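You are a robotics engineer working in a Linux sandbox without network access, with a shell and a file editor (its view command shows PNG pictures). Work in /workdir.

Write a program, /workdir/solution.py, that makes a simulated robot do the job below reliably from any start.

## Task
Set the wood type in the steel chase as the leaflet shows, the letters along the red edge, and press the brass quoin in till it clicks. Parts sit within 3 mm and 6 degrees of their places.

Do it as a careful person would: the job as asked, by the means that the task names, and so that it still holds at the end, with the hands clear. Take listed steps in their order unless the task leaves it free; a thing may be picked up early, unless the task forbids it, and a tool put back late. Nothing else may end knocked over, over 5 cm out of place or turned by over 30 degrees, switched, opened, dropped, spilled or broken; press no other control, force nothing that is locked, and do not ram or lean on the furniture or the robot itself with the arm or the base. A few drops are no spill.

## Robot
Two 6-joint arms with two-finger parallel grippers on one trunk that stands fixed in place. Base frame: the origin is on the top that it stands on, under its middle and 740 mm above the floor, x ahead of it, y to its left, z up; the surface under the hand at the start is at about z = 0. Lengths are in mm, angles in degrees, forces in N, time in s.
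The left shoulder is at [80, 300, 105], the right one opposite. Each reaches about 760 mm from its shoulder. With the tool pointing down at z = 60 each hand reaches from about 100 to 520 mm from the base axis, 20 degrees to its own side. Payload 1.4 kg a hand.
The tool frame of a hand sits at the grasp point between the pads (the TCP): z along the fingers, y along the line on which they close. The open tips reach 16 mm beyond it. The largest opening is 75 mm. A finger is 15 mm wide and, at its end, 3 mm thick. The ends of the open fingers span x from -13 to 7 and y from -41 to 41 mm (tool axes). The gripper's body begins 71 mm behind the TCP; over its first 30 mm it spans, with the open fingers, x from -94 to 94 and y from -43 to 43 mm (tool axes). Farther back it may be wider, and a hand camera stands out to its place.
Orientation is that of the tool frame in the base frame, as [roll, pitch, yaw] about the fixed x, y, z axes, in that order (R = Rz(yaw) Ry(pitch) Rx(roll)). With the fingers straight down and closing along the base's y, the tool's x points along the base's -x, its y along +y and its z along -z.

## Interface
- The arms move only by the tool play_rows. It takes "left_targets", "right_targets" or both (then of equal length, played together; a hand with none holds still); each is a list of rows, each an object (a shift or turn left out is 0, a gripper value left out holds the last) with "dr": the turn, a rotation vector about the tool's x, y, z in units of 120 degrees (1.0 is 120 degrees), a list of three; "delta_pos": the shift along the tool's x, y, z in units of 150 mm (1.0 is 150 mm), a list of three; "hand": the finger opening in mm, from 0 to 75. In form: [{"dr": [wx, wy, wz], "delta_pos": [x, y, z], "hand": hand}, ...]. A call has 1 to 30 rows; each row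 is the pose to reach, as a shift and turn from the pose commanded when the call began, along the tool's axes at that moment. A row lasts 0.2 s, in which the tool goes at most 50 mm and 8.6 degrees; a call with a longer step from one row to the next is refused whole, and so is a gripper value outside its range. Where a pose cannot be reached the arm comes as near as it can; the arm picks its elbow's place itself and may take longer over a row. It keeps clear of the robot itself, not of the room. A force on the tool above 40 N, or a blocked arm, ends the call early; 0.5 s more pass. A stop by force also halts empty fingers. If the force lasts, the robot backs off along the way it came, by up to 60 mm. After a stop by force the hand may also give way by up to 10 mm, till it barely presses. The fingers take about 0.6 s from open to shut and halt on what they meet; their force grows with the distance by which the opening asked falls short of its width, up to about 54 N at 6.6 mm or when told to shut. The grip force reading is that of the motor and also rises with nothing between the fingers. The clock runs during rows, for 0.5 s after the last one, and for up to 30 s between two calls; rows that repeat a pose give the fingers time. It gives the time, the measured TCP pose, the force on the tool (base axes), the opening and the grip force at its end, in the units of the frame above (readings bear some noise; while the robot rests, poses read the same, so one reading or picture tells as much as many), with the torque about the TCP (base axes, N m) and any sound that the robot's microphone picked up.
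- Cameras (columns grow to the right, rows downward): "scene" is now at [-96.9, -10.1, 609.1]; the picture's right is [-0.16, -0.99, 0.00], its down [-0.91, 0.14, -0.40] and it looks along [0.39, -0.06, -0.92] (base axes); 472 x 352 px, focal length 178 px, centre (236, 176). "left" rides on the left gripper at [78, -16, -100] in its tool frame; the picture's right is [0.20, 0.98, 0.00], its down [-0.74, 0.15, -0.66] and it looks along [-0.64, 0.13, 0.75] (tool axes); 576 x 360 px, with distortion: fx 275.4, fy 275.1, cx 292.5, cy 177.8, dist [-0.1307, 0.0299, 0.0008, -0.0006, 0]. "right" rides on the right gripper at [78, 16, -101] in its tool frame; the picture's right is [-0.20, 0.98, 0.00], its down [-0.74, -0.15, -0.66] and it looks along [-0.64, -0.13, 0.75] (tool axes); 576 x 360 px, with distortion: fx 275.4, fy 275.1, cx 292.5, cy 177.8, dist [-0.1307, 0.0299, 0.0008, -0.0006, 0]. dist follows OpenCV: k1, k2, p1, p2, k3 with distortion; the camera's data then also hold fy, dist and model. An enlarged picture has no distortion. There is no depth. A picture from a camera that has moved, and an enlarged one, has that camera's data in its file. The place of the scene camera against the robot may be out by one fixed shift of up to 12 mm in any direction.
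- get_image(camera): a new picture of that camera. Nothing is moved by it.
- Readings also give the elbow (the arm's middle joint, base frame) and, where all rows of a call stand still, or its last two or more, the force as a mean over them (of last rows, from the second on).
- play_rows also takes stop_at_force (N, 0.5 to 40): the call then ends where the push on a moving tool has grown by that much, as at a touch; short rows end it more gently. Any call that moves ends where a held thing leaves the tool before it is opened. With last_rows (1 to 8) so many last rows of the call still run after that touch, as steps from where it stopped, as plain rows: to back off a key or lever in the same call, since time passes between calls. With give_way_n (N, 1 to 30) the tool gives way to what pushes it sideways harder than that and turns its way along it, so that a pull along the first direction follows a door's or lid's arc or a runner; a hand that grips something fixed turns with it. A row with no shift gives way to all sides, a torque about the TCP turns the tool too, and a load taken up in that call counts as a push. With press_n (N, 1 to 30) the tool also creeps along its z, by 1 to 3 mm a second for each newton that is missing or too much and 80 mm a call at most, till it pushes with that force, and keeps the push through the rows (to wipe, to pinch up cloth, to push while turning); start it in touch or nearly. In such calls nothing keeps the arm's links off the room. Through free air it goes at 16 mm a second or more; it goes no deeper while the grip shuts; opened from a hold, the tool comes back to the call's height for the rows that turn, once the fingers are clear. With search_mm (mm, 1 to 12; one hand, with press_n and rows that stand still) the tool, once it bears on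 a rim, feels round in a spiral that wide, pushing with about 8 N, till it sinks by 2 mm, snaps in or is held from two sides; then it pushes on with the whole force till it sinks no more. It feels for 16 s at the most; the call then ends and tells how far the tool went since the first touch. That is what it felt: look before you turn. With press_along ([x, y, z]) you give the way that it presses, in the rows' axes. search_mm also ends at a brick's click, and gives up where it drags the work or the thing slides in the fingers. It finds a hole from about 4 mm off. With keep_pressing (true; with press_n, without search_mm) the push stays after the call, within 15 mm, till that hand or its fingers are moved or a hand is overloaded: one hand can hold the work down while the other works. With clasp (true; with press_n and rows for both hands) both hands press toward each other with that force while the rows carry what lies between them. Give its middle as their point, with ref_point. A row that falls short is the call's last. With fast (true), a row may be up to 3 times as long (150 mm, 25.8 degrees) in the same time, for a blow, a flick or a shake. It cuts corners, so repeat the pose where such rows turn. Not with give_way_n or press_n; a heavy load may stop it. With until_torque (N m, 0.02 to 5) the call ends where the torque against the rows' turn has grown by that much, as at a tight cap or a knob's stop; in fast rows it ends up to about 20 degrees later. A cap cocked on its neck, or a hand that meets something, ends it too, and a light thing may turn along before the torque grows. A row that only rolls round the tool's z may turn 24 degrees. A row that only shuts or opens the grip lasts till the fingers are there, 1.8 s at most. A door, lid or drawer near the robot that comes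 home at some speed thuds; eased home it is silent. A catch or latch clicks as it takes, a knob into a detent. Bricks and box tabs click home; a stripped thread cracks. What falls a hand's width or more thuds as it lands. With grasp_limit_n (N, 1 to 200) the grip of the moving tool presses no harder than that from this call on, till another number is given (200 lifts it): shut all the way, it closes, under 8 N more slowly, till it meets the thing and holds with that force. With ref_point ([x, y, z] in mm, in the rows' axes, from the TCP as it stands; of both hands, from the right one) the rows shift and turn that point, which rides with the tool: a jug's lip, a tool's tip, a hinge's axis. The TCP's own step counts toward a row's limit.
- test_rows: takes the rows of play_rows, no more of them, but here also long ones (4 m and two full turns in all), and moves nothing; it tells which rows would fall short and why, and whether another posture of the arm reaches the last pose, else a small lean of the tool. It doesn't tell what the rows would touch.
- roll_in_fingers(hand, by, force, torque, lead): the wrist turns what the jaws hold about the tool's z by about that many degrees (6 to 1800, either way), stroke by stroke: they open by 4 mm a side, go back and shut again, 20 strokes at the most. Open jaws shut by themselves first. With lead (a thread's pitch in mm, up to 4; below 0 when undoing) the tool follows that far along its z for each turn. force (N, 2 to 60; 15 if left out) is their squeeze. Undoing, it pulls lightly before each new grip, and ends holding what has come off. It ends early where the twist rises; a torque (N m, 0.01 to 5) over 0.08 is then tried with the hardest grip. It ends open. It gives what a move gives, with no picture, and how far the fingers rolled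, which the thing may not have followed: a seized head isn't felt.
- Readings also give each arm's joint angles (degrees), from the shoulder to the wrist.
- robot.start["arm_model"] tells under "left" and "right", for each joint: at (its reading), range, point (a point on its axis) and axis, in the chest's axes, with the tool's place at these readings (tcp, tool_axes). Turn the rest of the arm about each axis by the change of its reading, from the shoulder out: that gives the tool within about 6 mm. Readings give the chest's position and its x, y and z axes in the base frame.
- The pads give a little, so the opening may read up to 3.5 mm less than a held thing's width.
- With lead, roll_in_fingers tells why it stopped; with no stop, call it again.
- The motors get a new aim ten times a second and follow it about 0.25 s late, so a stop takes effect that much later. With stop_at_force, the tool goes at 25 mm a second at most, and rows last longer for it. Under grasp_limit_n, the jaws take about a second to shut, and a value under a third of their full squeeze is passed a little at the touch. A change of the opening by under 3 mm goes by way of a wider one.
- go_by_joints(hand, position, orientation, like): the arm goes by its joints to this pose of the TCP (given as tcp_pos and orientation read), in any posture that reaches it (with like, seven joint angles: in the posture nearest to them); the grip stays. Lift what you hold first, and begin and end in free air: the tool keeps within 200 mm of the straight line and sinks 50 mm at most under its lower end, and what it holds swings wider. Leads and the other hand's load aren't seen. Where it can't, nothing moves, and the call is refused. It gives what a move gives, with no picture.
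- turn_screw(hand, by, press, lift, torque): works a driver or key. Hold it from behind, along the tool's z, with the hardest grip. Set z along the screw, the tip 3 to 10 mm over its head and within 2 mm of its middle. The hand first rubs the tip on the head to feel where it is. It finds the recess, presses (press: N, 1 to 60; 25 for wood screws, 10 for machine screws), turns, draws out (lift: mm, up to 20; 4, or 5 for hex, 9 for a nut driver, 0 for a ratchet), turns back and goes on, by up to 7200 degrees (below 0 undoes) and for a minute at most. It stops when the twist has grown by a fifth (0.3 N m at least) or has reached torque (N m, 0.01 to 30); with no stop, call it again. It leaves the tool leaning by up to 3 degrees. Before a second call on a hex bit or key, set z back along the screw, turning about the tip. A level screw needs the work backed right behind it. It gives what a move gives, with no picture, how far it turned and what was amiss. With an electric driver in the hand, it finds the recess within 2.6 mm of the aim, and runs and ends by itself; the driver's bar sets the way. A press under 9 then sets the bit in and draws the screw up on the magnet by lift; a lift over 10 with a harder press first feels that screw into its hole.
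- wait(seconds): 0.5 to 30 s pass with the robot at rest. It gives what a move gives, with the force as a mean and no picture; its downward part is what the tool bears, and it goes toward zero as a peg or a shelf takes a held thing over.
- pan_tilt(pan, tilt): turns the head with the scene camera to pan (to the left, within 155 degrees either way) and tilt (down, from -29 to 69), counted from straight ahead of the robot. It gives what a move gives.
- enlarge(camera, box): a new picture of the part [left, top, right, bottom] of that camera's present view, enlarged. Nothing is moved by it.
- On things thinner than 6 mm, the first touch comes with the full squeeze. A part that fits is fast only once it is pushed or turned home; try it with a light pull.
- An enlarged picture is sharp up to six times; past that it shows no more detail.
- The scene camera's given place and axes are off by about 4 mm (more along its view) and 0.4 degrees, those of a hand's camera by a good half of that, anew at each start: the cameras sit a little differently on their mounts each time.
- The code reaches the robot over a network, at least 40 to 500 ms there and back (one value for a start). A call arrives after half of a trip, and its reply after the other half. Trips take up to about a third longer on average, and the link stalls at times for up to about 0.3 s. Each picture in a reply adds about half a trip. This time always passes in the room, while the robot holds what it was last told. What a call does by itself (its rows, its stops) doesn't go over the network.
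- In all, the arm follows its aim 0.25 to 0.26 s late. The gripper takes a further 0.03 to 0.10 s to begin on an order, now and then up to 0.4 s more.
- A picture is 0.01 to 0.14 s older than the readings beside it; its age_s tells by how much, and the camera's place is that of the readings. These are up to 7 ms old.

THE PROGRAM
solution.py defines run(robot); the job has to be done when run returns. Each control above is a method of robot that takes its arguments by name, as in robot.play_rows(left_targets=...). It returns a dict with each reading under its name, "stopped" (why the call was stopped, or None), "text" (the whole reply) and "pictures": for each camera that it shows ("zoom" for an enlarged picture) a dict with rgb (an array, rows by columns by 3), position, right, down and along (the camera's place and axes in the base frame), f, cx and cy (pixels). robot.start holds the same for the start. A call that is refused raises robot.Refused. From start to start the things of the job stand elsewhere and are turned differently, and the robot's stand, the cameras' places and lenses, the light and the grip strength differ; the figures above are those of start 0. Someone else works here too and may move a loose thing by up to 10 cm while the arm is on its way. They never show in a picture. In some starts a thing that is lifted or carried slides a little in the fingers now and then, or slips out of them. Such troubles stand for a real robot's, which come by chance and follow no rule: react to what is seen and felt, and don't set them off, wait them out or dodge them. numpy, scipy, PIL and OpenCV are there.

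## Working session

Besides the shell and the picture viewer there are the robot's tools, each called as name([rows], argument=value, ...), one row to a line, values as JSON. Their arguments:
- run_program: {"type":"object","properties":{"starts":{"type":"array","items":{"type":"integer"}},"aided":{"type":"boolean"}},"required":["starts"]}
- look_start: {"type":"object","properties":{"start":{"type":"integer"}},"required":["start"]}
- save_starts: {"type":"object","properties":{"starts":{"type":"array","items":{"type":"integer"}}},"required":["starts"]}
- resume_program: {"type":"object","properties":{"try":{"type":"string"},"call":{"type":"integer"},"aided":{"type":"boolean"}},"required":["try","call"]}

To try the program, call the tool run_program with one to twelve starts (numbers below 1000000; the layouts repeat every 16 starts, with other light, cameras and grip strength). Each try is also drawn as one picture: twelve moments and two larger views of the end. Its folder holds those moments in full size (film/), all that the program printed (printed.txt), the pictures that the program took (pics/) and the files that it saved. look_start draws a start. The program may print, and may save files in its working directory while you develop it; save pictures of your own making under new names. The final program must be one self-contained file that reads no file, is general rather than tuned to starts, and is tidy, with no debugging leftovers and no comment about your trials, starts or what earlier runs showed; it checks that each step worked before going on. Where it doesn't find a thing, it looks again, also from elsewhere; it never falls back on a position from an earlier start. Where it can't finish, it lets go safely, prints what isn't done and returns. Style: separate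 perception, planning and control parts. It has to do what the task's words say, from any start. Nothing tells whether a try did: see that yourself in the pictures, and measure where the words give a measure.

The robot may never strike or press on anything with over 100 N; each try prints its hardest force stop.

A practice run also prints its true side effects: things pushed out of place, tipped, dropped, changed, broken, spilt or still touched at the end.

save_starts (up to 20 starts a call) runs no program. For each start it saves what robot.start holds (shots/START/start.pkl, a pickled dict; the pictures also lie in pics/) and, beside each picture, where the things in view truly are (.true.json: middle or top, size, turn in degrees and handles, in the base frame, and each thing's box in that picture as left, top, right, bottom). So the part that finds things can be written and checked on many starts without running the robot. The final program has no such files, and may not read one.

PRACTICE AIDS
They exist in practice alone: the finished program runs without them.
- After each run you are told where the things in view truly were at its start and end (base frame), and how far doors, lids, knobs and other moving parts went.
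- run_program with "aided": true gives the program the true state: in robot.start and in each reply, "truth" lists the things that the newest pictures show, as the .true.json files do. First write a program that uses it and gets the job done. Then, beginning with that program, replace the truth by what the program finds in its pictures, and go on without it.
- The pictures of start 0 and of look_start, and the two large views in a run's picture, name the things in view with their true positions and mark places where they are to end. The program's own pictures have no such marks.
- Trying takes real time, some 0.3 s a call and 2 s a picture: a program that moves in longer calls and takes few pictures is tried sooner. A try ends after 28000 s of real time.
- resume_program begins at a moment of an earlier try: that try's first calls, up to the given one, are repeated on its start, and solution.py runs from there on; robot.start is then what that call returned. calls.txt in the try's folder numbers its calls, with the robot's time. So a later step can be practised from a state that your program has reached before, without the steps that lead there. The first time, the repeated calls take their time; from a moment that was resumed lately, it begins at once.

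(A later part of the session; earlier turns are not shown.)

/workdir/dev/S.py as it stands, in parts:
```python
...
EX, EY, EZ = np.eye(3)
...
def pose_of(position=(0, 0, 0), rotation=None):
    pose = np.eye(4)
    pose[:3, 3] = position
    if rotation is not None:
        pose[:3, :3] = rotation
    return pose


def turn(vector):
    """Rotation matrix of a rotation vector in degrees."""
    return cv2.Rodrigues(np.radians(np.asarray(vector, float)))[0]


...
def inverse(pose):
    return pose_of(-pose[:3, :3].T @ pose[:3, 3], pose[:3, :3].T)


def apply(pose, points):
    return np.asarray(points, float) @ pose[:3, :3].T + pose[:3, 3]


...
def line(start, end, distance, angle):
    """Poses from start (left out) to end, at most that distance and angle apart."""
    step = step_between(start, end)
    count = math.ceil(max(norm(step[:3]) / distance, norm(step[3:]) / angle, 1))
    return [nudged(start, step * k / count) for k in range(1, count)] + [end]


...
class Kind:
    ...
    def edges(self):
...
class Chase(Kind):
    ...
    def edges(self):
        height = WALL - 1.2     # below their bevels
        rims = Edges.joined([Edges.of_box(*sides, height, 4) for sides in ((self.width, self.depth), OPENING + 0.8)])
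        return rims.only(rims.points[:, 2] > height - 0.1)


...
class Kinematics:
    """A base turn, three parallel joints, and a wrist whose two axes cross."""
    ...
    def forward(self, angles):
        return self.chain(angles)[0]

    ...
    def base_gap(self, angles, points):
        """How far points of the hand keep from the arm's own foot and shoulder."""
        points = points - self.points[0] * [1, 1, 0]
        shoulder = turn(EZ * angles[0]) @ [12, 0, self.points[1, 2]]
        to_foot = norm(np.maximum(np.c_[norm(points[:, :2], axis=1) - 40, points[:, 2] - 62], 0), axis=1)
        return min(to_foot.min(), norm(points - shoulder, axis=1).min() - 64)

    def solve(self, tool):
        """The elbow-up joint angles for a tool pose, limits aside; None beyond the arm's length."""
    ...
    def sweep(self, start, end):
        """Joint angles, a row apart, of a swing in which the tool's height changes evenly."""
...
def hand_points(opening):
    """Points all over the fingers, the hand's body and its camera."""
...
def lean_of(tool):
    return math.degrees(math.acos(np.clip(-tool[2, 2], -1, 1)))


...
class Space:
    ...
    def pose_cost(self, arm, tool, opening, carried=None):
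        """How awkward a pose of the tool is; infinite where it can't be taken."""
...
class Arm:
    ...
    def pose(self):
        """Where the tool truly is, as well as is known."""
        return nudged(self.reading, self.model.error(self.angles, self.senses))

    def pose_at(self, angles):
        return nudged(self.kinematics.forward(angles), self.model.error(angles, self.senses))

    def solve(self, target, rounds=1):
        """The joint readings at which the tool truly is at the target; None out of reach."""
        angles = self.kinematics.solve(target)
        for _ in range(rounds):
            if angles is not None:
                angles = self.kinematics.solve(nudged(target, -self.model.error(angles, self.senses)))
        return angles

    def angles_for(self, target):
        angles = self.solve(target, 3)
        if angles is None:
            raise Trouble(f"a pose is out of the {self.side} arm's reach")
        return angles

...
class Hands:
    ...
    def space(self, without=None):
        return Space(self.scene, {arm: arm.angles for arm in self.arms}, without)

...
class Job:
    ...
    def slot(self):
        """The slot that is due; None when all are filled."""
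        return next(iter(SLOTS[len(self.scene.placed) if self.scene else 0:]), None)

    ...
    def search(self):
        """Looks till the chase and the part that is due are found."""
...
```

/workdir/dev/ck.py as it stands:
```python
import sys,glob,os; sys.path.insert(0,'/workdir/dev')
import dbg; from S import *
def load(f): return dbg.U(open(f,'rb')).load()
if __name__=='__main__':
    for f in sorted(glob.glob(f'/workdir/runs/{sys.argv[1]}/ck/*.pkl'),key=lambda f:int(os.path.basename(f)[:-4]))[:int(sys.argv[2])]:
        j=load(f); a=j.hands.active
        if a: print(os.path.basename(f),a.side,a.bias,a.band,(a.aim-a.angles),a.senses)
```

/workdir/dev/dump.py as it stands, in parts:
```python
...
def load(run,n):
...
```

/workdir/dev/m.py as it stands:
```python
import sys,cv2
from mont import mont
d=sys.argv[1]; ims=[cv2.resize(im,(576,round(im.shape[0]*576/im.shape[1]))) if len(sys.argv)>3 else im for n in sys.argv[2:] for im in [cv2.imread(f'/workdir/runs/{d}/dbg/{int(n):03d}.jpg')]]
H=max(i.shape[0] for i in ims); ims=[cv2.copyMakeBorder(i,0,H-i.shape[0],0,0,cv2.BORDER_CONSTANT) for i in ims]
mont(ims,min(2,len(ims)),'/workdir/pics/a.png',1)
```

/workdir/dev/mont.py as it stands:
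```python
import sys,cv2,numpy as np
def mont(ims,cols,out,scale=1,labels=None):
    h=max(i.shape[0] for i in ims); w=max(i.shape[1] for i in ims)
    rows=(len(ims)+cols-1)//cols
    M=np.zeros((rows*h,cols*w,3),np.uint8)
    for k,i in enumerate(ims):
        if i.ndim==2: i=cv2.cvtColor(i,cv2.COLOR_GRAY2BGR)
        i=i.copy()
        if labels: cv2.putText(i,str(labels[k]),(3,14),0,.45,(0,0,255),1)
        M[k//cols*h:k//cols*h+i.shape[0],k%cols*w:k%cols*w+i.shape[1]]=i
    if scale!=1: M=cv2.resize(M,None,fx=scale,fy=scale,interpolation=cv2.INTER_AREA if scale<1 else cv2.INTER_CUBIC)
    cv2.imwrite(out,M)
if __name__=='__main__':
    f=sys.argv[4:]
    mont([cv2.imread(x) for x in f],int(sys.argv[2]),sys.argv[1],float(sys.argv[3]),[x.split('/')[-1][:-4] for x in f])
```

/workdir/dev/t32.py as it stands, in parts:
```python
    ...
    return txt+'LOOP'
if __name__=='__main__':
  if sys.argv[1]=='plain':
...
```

run_program(starts=[3,5], aided=true)

```text
start 3: the program ran to its end; ended at 113 s after 452 calls; force stops 0; side effects: none; picture: runs/022_start3/film.png
truly, at the start (base frame, mm): letter y block middle [292.0, -177.0, 18.0], turned -9.0 degrees; letter k block middle [211.0, 257.0, 18.0], turned 167.0 degrees; letter o block middle [382.0, -312.0, 18.0], turned -150.0 degrees; letter o block middle [367.0, 46.0, 18.0], turned 156.0 degrees; letter p block middle [296.0, 404.0, 15.0], turned 152.0 degrees; letter s block middle [386.0, -193.0, 18.0], turned -127.0 degrees; bat block middle [442.0, -229.0, 18.0], turned -83.0 degrees; word block middle [252.0, 172.0, 18.0], turned 63.0 degrees; pumpkin block middle [147.0, -1.0, 15.0], turned -41.0 degrees; spacing strip middle [403.0, 197.0, 15.0], turned 2.0 degrees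; spacing strip middle [142.0, -193.0, 12.0], turned -67.0 degrees; spring quoin middle [234.0, 330.0, 16.0], turned 16.0 degrees; type project board middle [315.0, -5.0, 3.0], turned -90.0 degrees; steel chase middle [265.0, -5.0, 12.0], turned -90.0 degrees; type leaflet middle [582.0, 1.0, 133.0], turned -89.0 degrees
truly, at the end (base frame, mm): letter y block middle [292.0, -177.0, 18.0], turned -9.0 degrees; letter k block middle [211.0, 257.0, 18.0], turned 167.0 degrees; letter o block middle [382.0, -312.0, 18.0], turned -150.0 degrees; letter o block middle [367.0, 46.0, 18.0], turned 156.0 degrees; letter p block middle [296.0, 404.0, 15.0], turned 152.0 degrees; letter s block middle [386.0, -193.0, 18.0], turned -127.0 degrees; bat block middle [442.0, -229.0, 18.0], turned -83.0 degrees; word block middle [252.0, 172.0, 18.0], turned 63.0 degrees; pumpkin block middle [147.0, -1.0, 15.0], turned -41.0 degrees; spacing strip middle [403.0, 197.0, 15.0], turned 2.0 degrees; spacing strip middle [142.0, -193.0, 12.0], turned -67.0 degrees; spring quoin middle [234.0, 330.0, 16.0], turned 16.0 degrees; type project board middle [315.0, -5.0, 3.0], turned -90.0 degrees; steel chase middle [265.0, -5.0, 12.0], turned -90.0 degrees; type leaflet middle [582.0, 1.0, 133.0], turned -89.0 degrees
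every row is in reach

start 5: the program ran to its end; ended at 110 s after 452 calls; force stops 0; side effects: none; picture: runs/022_start5/film.png
truly, at the start (base frame, mm): letter y block middle [112.0, -131.0, 12.0], turned -46.0 degrees; letter k block middle [237.0, 217.0, 18.0], turned 174.0 degrees; letter o block middle [166.0, -131.0, 18.0], turned 21.0 degrees; letter o block middle [444.0, 172.0, 18.0], turned -73.0 degrees; letter p block middle [151.0, 146.0, 15.0], turned -82.0 degrees; letter s block middle [367.0, -291.0, 18.0], turned 7.0 degrees; bat block middle [291.0, -149.0, 18.0], turned -143.0 degrees; word block middle [430.0, 98.0, 18.0], turned 133.0 degrees; pumpkin block middle [197.0, -351.0, 18.0], turned -144.0 degrees; spacing strip middle [324.0, 345.0, 15.0], turned -121.0 degrees; spacing strip middle [408.0, 20.0, 15.0], turned -29.0 degrees; spring quoin middle [280.0, 99.0, 16.0], turned -172.0 degrees; type project board middle [315.0, -5.0, 3.0], turned -90.0 degrees; steel chase middle [265.0, -5.0, 12.0], turned -90.0 degrees; type leaflet middle [582.0, 1.0, 133.0], turned -90.0 degrees
truly, at the end (base frame, mm): letter y block middle [112.0, -131.0, 12.0], turned -46.0 degrees; letter k block middle [237.0, 217.0, 18.0], turned 174.0 degrees; letter o block middle [166.0, -131.0, 18.0], turned 21.0 degrees; letter o block middle [444.0, 172.0, 18.0], turned -73.0 degrees; letter p block middle [151.0, 146.0, 15.0], turned -82.0 degrees; letter s block middle [367.0, -291.0, 18.0], turned 7.0 degrees; bat block middle [291.0, -149.0, 18.0], turned -143.0 degrees; word block middle [430.0, 98.0, 18.0], turned 133.0 degrees; pumpkin block middle [197.0, -351.0, 18.0], turned -144.0 degrees; spacing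 strip middle [324.0, 345.0, 15.0], turned -121.0 degrees; spacing strip middle [408.0, 20.0, 15.0], turned -29.0 degrees; spring quoin middle [280.0, 99.0, 16.0], turned -172.0 degrees; type project board middle [315.0, -5.0, 3.0], turned -90.0 degrees; steel chase middle [265.0, -5.0, 12.0], turned -90.0 degrees; type leaflet middle [582.0, 1.0, 133.0], turned -90.0 degrees
right hand would fall short: row 29 (row 29: the arm would meet the robot's body; short by 7.0 mm and 0.0 degrees; no clear posture reaches the last pose from here; it does with the tool turned by [-6.0, -13.0, 2.0] degrees about the base axes)
```

```bash
cd /workdir/dev && cat > t34.py <<'E'
from S import *
import pickle,re
np.set_printoptions(suppress=True,linewidth=200,precision=1)
D=[]; 
for s in (3,5):
    m,out=pickle.load(open(f'/workdir/runs/022_start{s}/self.pkl','rb')); K=Kinematics(m['right'],pose_of([0,0,105]))
    for A,t in out:
        r=re.search(r'short: rows? (\d+)',t); D.append((K,A,int(r.group(1))-1 if r else None,t))
if __name__=='__main__':
    print(Counter(re.sub(r'[-\d.]+','',t)[:110] if n is not None else t[:30] for K,A,n,t in D).most_common(8))
    rows=[]
    for K,A,n,t in D:
        if n is None or n==0: continue
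        a=(A[n]+A[n-1])/2; T=K.forward(a); hp=hand_points(40); P=apply(T,hp)
        B=turn(-EZ*a[0]); loc=(T[:3,3]-K.points[0]*[1,1,0])@B.T
        rows.append((K.base_gap(a,P),*a,*loc))
    rows=np.array(rows); print(len(rows),np.percentile(rows[:,0],[0,5,25,50,75,95,100]))
    o=np.argsort(-rows[:,0]); print(rows[o[:25]]); print(rows[o[-8:]])
    free=[K.base_gap(A[-1],apply(K.forward(A[-1]),hand_points(40))) for K,A,n,t in D if n is None]; print(len(free),np.percentile(free,[0,5,25,50]))
E
python3 t34.py
```

```text
[('every row is in reach', 94), ("right hand would fall short: row , , , , , , , ,  (row : the arm would meet the robot's body; short by  mm and", 57), ("right hand would fall short: row , , , , ,  (row : the arm would meet the robot's body; short by  mm and  degr", 55), ('right hand would fall short: row , , , , , , , , , , , , , , , , , , , , , , , , , , , , ,  (row : the arm wou', 54), ("right hand would fall short: row , , , , , ,  (row : the arm would meet the robot's body; short by  mm and  de", 52), ("right hand would fall short: row , , , , , , ,  (row : the arm would meet the robot's body; short by  mm and  ", 52), ("right hand would fall short: row , , , ,  (row : the arm would meet the robot's body; short by  mm and  degree", 49), ("right hand would fall short: row , , ,  (row : the arm would meet the robot's body; short by  mm and  degrees;", 45)]
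659 [-42.6 -26.4  -4.3   1.3   6.   32.1 134.1]
[[ 134.1   86.2   14.1   98.2   77.6   88.8  -26.9  253.6  -16.5   93.1]
 [ 128.6  102.4  -13.9  122.6   61.2  107.3  -77.3  237.2  -90.4  121.6]
 [ 122.3   87.8   -3.8  124.3   59.6   90.   -98.1  250.2  -43.5   55.7]
 [ 120.4   92.4   -1.8  104.9   70.6   97.7  -25.4  250.6  -41.1  132.7]
 [  94.    75.7   -4.7  131.7   57.6  109.5  113.4  228.3  -17.4   23.7]
 [  76.2   91.2    8.9  134.2   59.5  110.2  -63.7  154.4  -94.4   13.6]
 [  66.1   83.8   -6.5  137.    32.    99.7  -28.6  249.2  -48.9   18.8]
 [  51.7   62.6   -6.1  140.4   62.1   53.   -98.3  149.3   65.4   14. ]
 [  51.2   72.6   12.8  128.9   68.2   92.5  -38.4  128.4  -34.5   17.3]
 [  50.9   58.6    6.   132.3   71.3   61.8  -95.   139.4   40.    12.8]
 [  50.7   55.5    4.2  127.7   77.8   94.3   90.2  141.6   31.3   38.1]
 [  50.5   83.4   10.6  128.3   69.4  100.2  -28.5  129.7  -50.1   31.7]
 [  45.2   80.3  -25.3  150.5   44.8   89.8  -95.6  188.1  -43.1   15.5]
 [  44.4   71.2   -8.7  135.8   65.6   74.4  -80.9  151.     2.9   27.8]
 [  43.7   86.9  -19.8  142.9   56.9   90.   -75.1  157.4  -42.5   29.7]
 [  42.5   82.8  -19.4  146.2   53.2   90.   -80.4  157.1  -43.4   14.8]
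 [  42.2   70.6  -12.1  137.4   67.2  105.8   96.2  151.    -3.2   29.5]
 [  42.1   67.5  -21.3  145.2   56.    70.   -91.1  162.3   15.6   18.7]
 [  41.7   70.4  -16.8  142.6   59.7   81.7 -100.6  161.9  -18.6   18.6]
 [  41.1   43.8    5.2  129.    75.8   91.5   70.   127.7   37.1   38.6]
 [  40.3   68.8   -8.2  129.3   75.1  101.8   76.8  144.8    7.9   58. ]
 [  39.9   43.    -5.1  138.6   70.    56.7 -108.   133.6   56.4   20.9]
 [  38.9   60.8  -18.9  143.5   55.4   90.    65.3  151.8   40.    24.8]
 [  38.1   85.8  -19.6  142.7   56.9   90.   -66.2  151.7  -40.2   29.8]
 [  37.8   87.8  -19.8  142.4   57.4   90.   -66.7  151.7  -40.4   31.7]]
[[-38.6  11.8 -30.3 147.5  62.8  90.   17.3  90.   13.   34. ]
 [-38.7  44.4 -38.1 150.5  57.8  87.8  20.9 106.7  22.1  31.7]
 [-38.9  -9.3 -21.4 148.5  51.4  70.1   7.7 117.5  62.3  21.5]
 [-39.5 -52.1 -48.4 144.4  59.7  71.8   5.4 127.3  55.9  86. ]
 [-39.8 -15.7 -24.9 151.8  60.   82.7  18.6  70.8  34.9  15. ]
 [-40.4  35.3 -31.8 151.2  60.6  90.   23.1  83.2  17.3  21.1]
 [-40.5 -24.8 -24.1 150.7  60.9  83.4  17.3  72.1  32.3  17.9]
 [-42.6  21.1 -37.4 154.1  58.3  70.6   9.8  81.9  62.4  26.9]]
94 [-38.8 -13.8  -4.4  11.6]
```

```bash
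cd /workdir/dev && cat > t35.py <<'E'
from t34 import *
im=np.full((1000,1400,3),255,np.uint8)
def px(p): return (int(700-(p[1]+200)*2.2),int(700-p[0]*2.2))
for K,A,n,t in D:
    if n==0: continue
    a=A[-1] if n is None else (A[n]+A[n-1])/2; T=K.forward(a); g=K.base_gap(a,apply(T,hand_points(40)))
    if n is None: cv2.circle(im,px(T[:3,3]),3,(0,200,0),1); continue
    col=(0,0,255) if g>14 else (255,0,0) if g<-12 else (150,150,150)
    cv2.circle(im,px(T[:3,3]),3,col,-1)
    if g>14:
        cv2.line(im,px(T[:3,3]),px(apply(T,[78,0,-100])),col,1); cv2.putText(im,f'{T[2,3]:.0f}',px(T[:3,3]),0,.45,(0,0,0))
cv2.circle(im,px([60,-300]),88,(0,0,0),1); cv2.rectangle(im,px([-60,-55]),px([62,55]),(0,0,0),1)
cv2.imwrite('/workdir/pics/a.png',im)
E
python3 t35.py
```

```text
(no output)
```

View /workdir/pics/a.png

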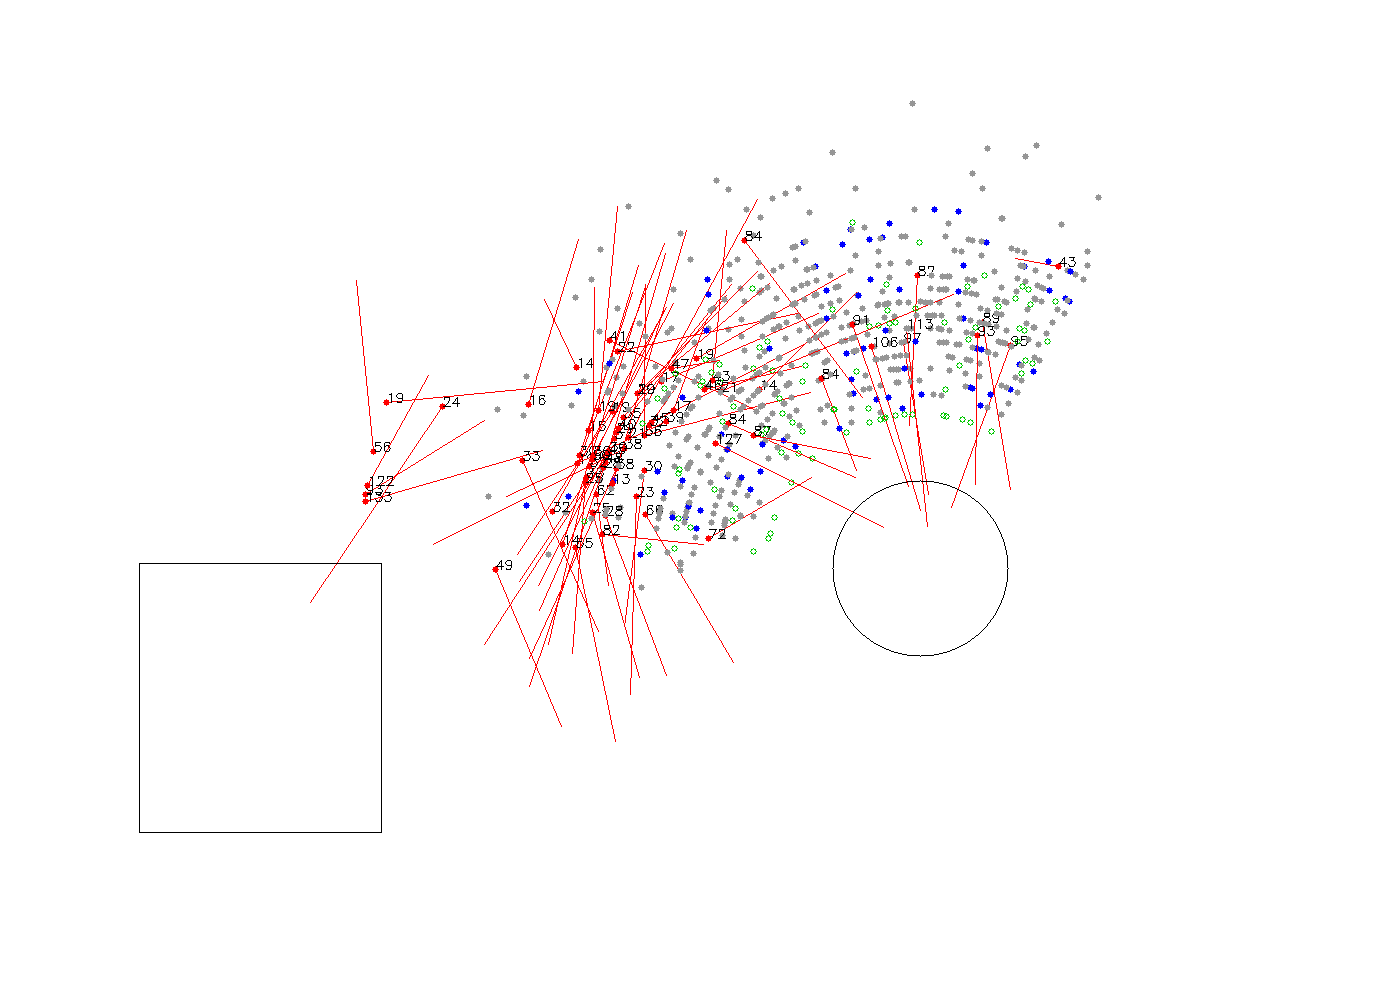

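```bash
cd /workdir/dev && cat > t36.py <<'E'
from t34 import *
from scipy.optimize import least_squares
B=[];F=[]
for K,A,n,t in D:
    if n==0: continue
    if n is None: F.append((K,A[-1])); continue
    a=(A[n]+A[n-1])/2; T=K.forward(a); g=K.base_gap(a,apply(T,hand_points(40)))
    if g<60: B.append((K,a,g,T))
def boxgap(P,lo,hi):
    d=np.maximum(lo-P,P-hi); return (norm(np.maximum(d,0),axis=1)+np.minimum(d.max(1),0)).min()
for op in (20,40,75):
    hp=hand_points(op)
    def res(p): return np.array([min(boxgap(apply(T,hp),np.array([p[0],-405,-50]),np.array([p[1],p[2],p[3]]))-p[4],g-2) for K,a,g,T in B if g>8])
    r=least_squares(res,[20,100,-195,60,3],loss='soft_l1',f_scale=3,diff_step=0.02); e=res(r.x); print(op,r.x,np.percentile(e,[0,5,25,50,75,95,100]),len(e))
    p=r.x; e=np.array([min(boxgap(apply(T,hp),np.array([p[0],-405,-50]),np.array([p[1],p[2],p[3]]))-p[4],99) for K,a,g,T in B]); print('   all',np.percentile(e,[0,1,5,25,50]))
hp=hand_points(75)
rows=np.array([(boxgap(apply(T,hp),np.array([20,-405,-50]),np.array([100,-195,60])),g,*a,*T[:3,3],lean_of(T)) for K,a,g,T in B])
m=np.minimum(rows[:,0],rows[:,1]); print(np.percentile(m,[0,5,25,50,75,90,95,99,100])); print(rows[np.argsort(-m)[:25]])
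E
python3 t36.py
```

```text
20 [  20.   125.6 -172.9   78.   -10.5] [-15.3  -8.1  -0.7   5.5   8.8  14.   22. ] 119
   all [-35.6 -26.5 -10.3   4.4  22.5]
40 [  51.1  108.8 -186.8   76.3   -3.5] [-15.4  -6.7  -0.6   4.4   8.7  15.9  22. ] 119
   all [-22.9 -15.4  -7.    5.1  23.4]
75 [  20.   101.5 -199.1   70.8   -4.1] [-10.3  -3.8  -0.6   3.5   8.8  14.   22. ] 119
   all [-12.6  -5.8  -2.5   7.5  24.8]
[-42.6 -26.6  -5.5  -0.5   3.2   7.3  10.2  17.1  24. ]
[[  40.8   24.   -35.3  -16.5  130.2   78.4   74.    -8.3  165.8 -326.1   93.3   20. ]
 [  64.1   22.    13.7  -34.4  130.7   76.6   97.     0.3  168.8 -294.   113.    10. ]
 [  51.6   20.9   13.7  -28.3  130.1   78.2   90.    -3.1  160.6 -277.8  105.6    0. ]
 [  54.4   20.1   -7.2  -23.   130.8   77.9   81.8   -4.3  162.7 -292.4   96.8   10. ]
 [  38.2   19.    89.1  -29.8  128.2   82.1  110.     2.3  116.7 -206.9  127.2   20. ]
 [  18.7   18.5   41.1  -12.1  129.8   80.    80.7  -12.6  120.4 -224.2   87.1   20. ]
 [  44.6   18.4  -21.7  -26.8  131.8   75.    90.    -1.4  160.9 -341.2   94.9    0. ]
 [  53.3   15.8   16.4  -25.3  131.9   73.5   90.    -2.5  170.8 -269.3   91.1    0. ]
 [  38.9   14.6   71.   -19.9  141.1   60.   130.   -13.8  209.  -220.2   83.8   40. ]
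 [  50.5   14.4    6.4  -28.5  135.    72.6  100.   -16.2  171.4 -328.6   88.6   10. ]
 [  57.2   14.2   35.4  -11.9  133.3   72.7  116.7   -1.9  193.  -298.9   82.3   30. ]
 [  45.    13.9  -26.1  -29.7  128.9   80.7   90.    -5.2  145.3 -346.2  113.9    0. ]
 [  13.6   14.9   39.3  -10.9  130.2   79.4   97.2    1.3  146.1 -255.4   84.1   20. ]
 [  41.4   13.     4.2  -10.6  132.6   73.5   77.3  -18.1  164.5 -269.    66.1   20. ]
 [  22.1   12.9    4.2  -28.7  149.9   58.8   90.    79.3  182.2 -247.5   20.8    0. ]
 [  37.5   12.7   -2.7  -30.2  144.    66.2   90.    77.3  187.8 -263.1   49.     0. ]
 [  31.1   12.3   -0.2  -29.9  149.5   60.5   90.   -91.1  191.7 -344.4   24.8    0. ]
 [  25.1   12.    41.7  -40.   146.9   63.6   86.8  -96.3  192.7 -227.9   54.9   10. ]
 [  11.9   24.1   50.5  -17.2  130.7   75.8   86.2   -8.3  125.6 -212.9   84.3   10. ]
 [  41.7   11.6  -21.3  -49.3  147.1   63.6   82.4  -99.4  197.3 -376.1   73.8   20. ]
 [  32.5   11.1   25.1  -31.1  144.3   66.8   90.   -81.2  192.3 -286.1   49.4    0. ]
 [  25.7   11.    -4.2  -30.2  148.1   62.1   90.   -81.7  182.2 -352.5   31.3    0. ]
 [  17.3   11.    54.2  -31.7  144.1   67.6   90.   -91.5  172.7 -218.7   51.5    0. ]
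 [  44.4   11.    13.2  -17.3  134.    73.2   91.9    3.3  160.9 -279.2   71.6   10. ]
 [  56.4   10.9   -4.2  -28.7  129.7   82.1   80.5  -13.5  150.4 -289.1  111.5   10. ]]
```

```bash
cd /workdir/dev && ls ../runs/021_start41/ck | sort -n | head -8 | tr '\n' ' '; cat > t37.py <<'E'
from ck import *
np.set_printoptions(suppress=True,linewidth=200,precision=1)
j=load('/workdir/runs/021_start41/ck/115.pkl') if os.path.exists('/workdir/runs/021_start41/ck/115.pkl') else load('/workdir/runs/021_start41/ck/114.pkl')
a=j.hands.active; slot=j.slot; sc=j.scene
T=sc.chase.pose@slot.pose@pose_of([3.5,-2.5,40])@inverse(a.held.pose)
sp=j.hands.space(); car=apply(a.held.pose,a.held.kind.edges.points[::3])
print(a.angles,a.solve(T),[x.angles for x in j.arms],j.hands.parks.values())
print(sp.pose_cost(a,T,a.opening,car),sp.pose_cost(a,a.pose,a.opening,car))
for ang in a.kinematics.sweep(a.angles,a.angles_for(T)):
    balls=a.kinematics.balls(ang); o=sp.idle[a]
    print(ang,round(sp.pose_cost(a,a.pose_at(ang),a.opening,car),1),(norm(balls[:, None, :3] - o[:, :3], axis=2) - balls[:, None, 3] - o[:, 3]).min().round())
E
python3 t37.py
```

```text
54.pkl 79.pkl 101.pkl 116.pkl 125.pkl 130.pkl 198.pkl 202.pkl Traceback (most recent call last):
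  File "/workdir/dev/t37.py", line 3, in <module>
    j=load('/workdir/runs/021_start41/ck/115.pkl') if os.path.exists('/workdir/runs/021_start41/ck/115.pkl') else load('/workdir/runs/021_start41/ck/114.pkl')
                                                                                                                  ~~~~^^^^^^^^^^^^^^^^^^^^^^^^^^^^^^^^^^^^^^^^
  File "/workdir/dev/ck.py", line 3, in load
    def load(f): return dbg.U(open(f,'rb')).load()
                              ~~~~^^^^^^^^
FileNotFoundError: [Errno 2] No such file or directory: '/workdir/runs/021_start41/ck/114.pkl'
```

```bash
cd /workdir/dev && sed -i "2,3s#^j=load.*#j=load('/workdir/runs/021_start41/ck/116.pkl')#" t37.py && python3 t37.py; awk -F'[][]' '$2>=128 && $2<=204' ../runs/021_start41/trace.txt | grep -v -E "seed|settle" | cut -c1-160
```

```text
[24.9 36.7 68.1 80.2 90.7 42.8] [ 56.1  44.3  54.8  85.5  90.9 -33.8] [array([24.9, 36.7, 68.1, 80.2, 90.7, 42.8]), array([-24.6,  -8.5, 110.1,  78.2,  90.3,  -0. ])] dict_values([array([  0. ,  -8.3, 110. ,  78.3,  90. ,   0. ]), array([-25. ,  -8.3, 110. ,  78.3,  90. ,  -0. ])])
inf 1.0395596705766064
[25.8 36.9 67.7 80.3 90.7 40.6] 1.1 384.0
[26.7 37.1 67.4 80.5 90.7 38.5] 1.1 384.0
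[28.4 37.6 66.6 80.7 90.8 34.3] 1.1 380.0
[30.1 38.  65.9 81.  90.8 30. ] 1.1 369.0
[31.9 38.4 65.2 81.3 90.8 25.7] 1.2 359.0
[33.6 38.9 64.4 81.6 90.8 21.5] 1.2 349.0
[35.3 39.3 63.7 81.9 90.8 17.2] 1.2 339.0
[37.1 39.7 62.9 82.2 90.8 13. ] 1.3 327.0
[38.8 40.2 62.1 82.6 90.8  8.7] 1.3 312.0
[40.5 40.6 61.4 82.9 90.8  4.4] 1.4 298.0
[42.2 41.  60.6 83.2 90.8  0.2] 1.4 285.0
[44.  41.5 59.8 83.6 90.8 -4.1] 1.5 272.0
[45.7 41.9 59.  83.9 90.8 -8.3] 1.6 260.0
[ 47.4  42.4  58.2  84.3  90.8 -12.6] 1.7 248.0
[ 49.2  42.8  57.4  84.6  90.8 -16.9] 1.8 235.0
[ 50.9  43.2  56.6  85.   90.8 -21.1] 2.0 221.0
[ 52.6  43.7  55.7  85.4  90.8 -25.4] 2.1 208.0
[ 54.4  44.1  54.9  85.8  90.8 -29.6] inf 196.0
[ 55.2  44.3  54.5  86.   90.8 -31.8] inf 190.0
[ 56.1  44.6  54.   86.2  90.8 -33.9] inf 184.0
[129] look right (array([ 0.1, -0.4, -0. ]), True) 
[130] inspect K 0.0 [ 0.5  2.8 -0.  -0.   0.   0. ] #13
[130] rival K 0.0 [-15.6  16.1   0.   -0.   -0.   22.9] #14
[132] look right (array([0.9, 0.7, 0.3]), True) 
[133] scan [250. 100.   6.] 1 ['K', 'P'] #15
[150] rejudge S 0.46 90 -> S 0.46 [ 144. -233.    8.] 90 
[150] survey 15 ['K', 'P'] #16
[167] rejudge S 0.46 90 -> S 0.47 [ 144. -233.    8.] 90 
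[167] survey 15 ['K', 'P'] #17
[184] rejudge S 0.47 90 -> S 0.47 [ 144. -233.    9.] 90 
[184] survey 15 ['K', 'P'] #18
[185] SOUND heard: thud 
[186] look left (array([ 0.9, -3.2, -5.6]), np.True_) 
[187] rejudge S 0.47 90 -> S 0.47 [ 144. -233.    8.] 90 
[187] scan [ 144. -233.    6.] 1 ['K', 'P'] #19
[190] look right (array([-0.7, -1. ,  0.2]), True) 
[191] scan [  94. -479.    6.] 1 ['K', 'P'] #20
[193] look right (array([-0.2,  0.6, -0.1]), True) 
[194] scan [ 244. -339.    6.] 1 ['K', 'P'] #21
[197] look left (array([ 0.6, -1.4, -0.3]), True) 
[198] scan [244. 361.   6.] 1 ['P'] #22
[198] step 1 K None 0 
[198] == move K [325. 296.  16.] left [224. 101.  16.] 7.0 lean 0 
[201] look left (array([ 0.2, -0.3, -0.7]), True) 
[202] inspect K 0.02 [-1.   1.1 -0.  -0.  -0.  -2.8] #23
[202] rival P 0.61 [   4.    16.7    0.    -0.    -0.  -179.8] #24
[202] step 1 K None 0 
[202] == move K [328. 293.  17.] left [404. -59.  16.] 11.5 lean 38 
[204] look left (array([-0.5, -0. ,  0.4]), True) 
```

```bash
cd /workdir && python3 dev/m.py 021_start41 13 16 19 22; grep -E "inspect S|rival S|== move S|held S|rejudge" runs/021_start41/trace.txt | tail -n 22 | cut -c1-150
```

```text
[184] rejudge S 0.47 90 -> S 0.47 [ 144. -233.    9.] 90 
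[187] rejudge S 0.47 90 -> S 0.47 [ 144. -233.    8.] 90 
[353] == move S [ 144. -233.    8.] left [244. 101.  16.] 15.7 lean 45 
[357] inspect S 0.15 [-0.8 -0.9 -0.  -0.   0.   1.4] #56
[357] rival S 0.53 [  15.1   11.2   -0.    -0.    -0.  -178.6] #57
[357] == move S [ 143. -234.    8.] right [404. -79.  14.] 20.1 lean 29 
[361] inspect S 0.56 [ 1.   0.6  0.   0.  -0.   0. ] #58
[361] rival S 0.55 [ 1.   0.6  0.   0.  -0.   0. ] #59
[369] held S 0.68 27.2 #60
[375] == move S [404. -79.  14.] left [244. 101.  16.] 11.7 lean 38 
[379] inspect S 0.92 [-0.6  2.2 -0.  -0.   0.  -0.2] #61
[379] rival S 0.92 [-0.7  2.2 -0.  -0.   0.  -0.2] #62
[389] held S 0.93 26.8 #63
[397] == move S [247. 103.  16.] right set 3.2 lean 0 
[403] inspect S 0.92 [-2.4  1.9 -0.   0.   0.  -0.1] #64
[403] == move S [245. 105.  16.] left [244. 101.  16.] 7.0 lean 0 
[408] inspect S 0.93 [ 0.2  0.1  0.  -0.  -0.   0.3] #65
[417] held S 0.93 15.8 #66
[425] == move S [244. 101.  16.] right set 2.4 lean 0 
[429] inspect S 0.93 [ 0.7  2.6  0.  -0.  -0.  -0.3] #67
[437] held S 0.89 26.7 #69
[644] rejudge pumpkin 0.44 0 -> pumpkin 0.3 [102. 282.  10.] 0 
```

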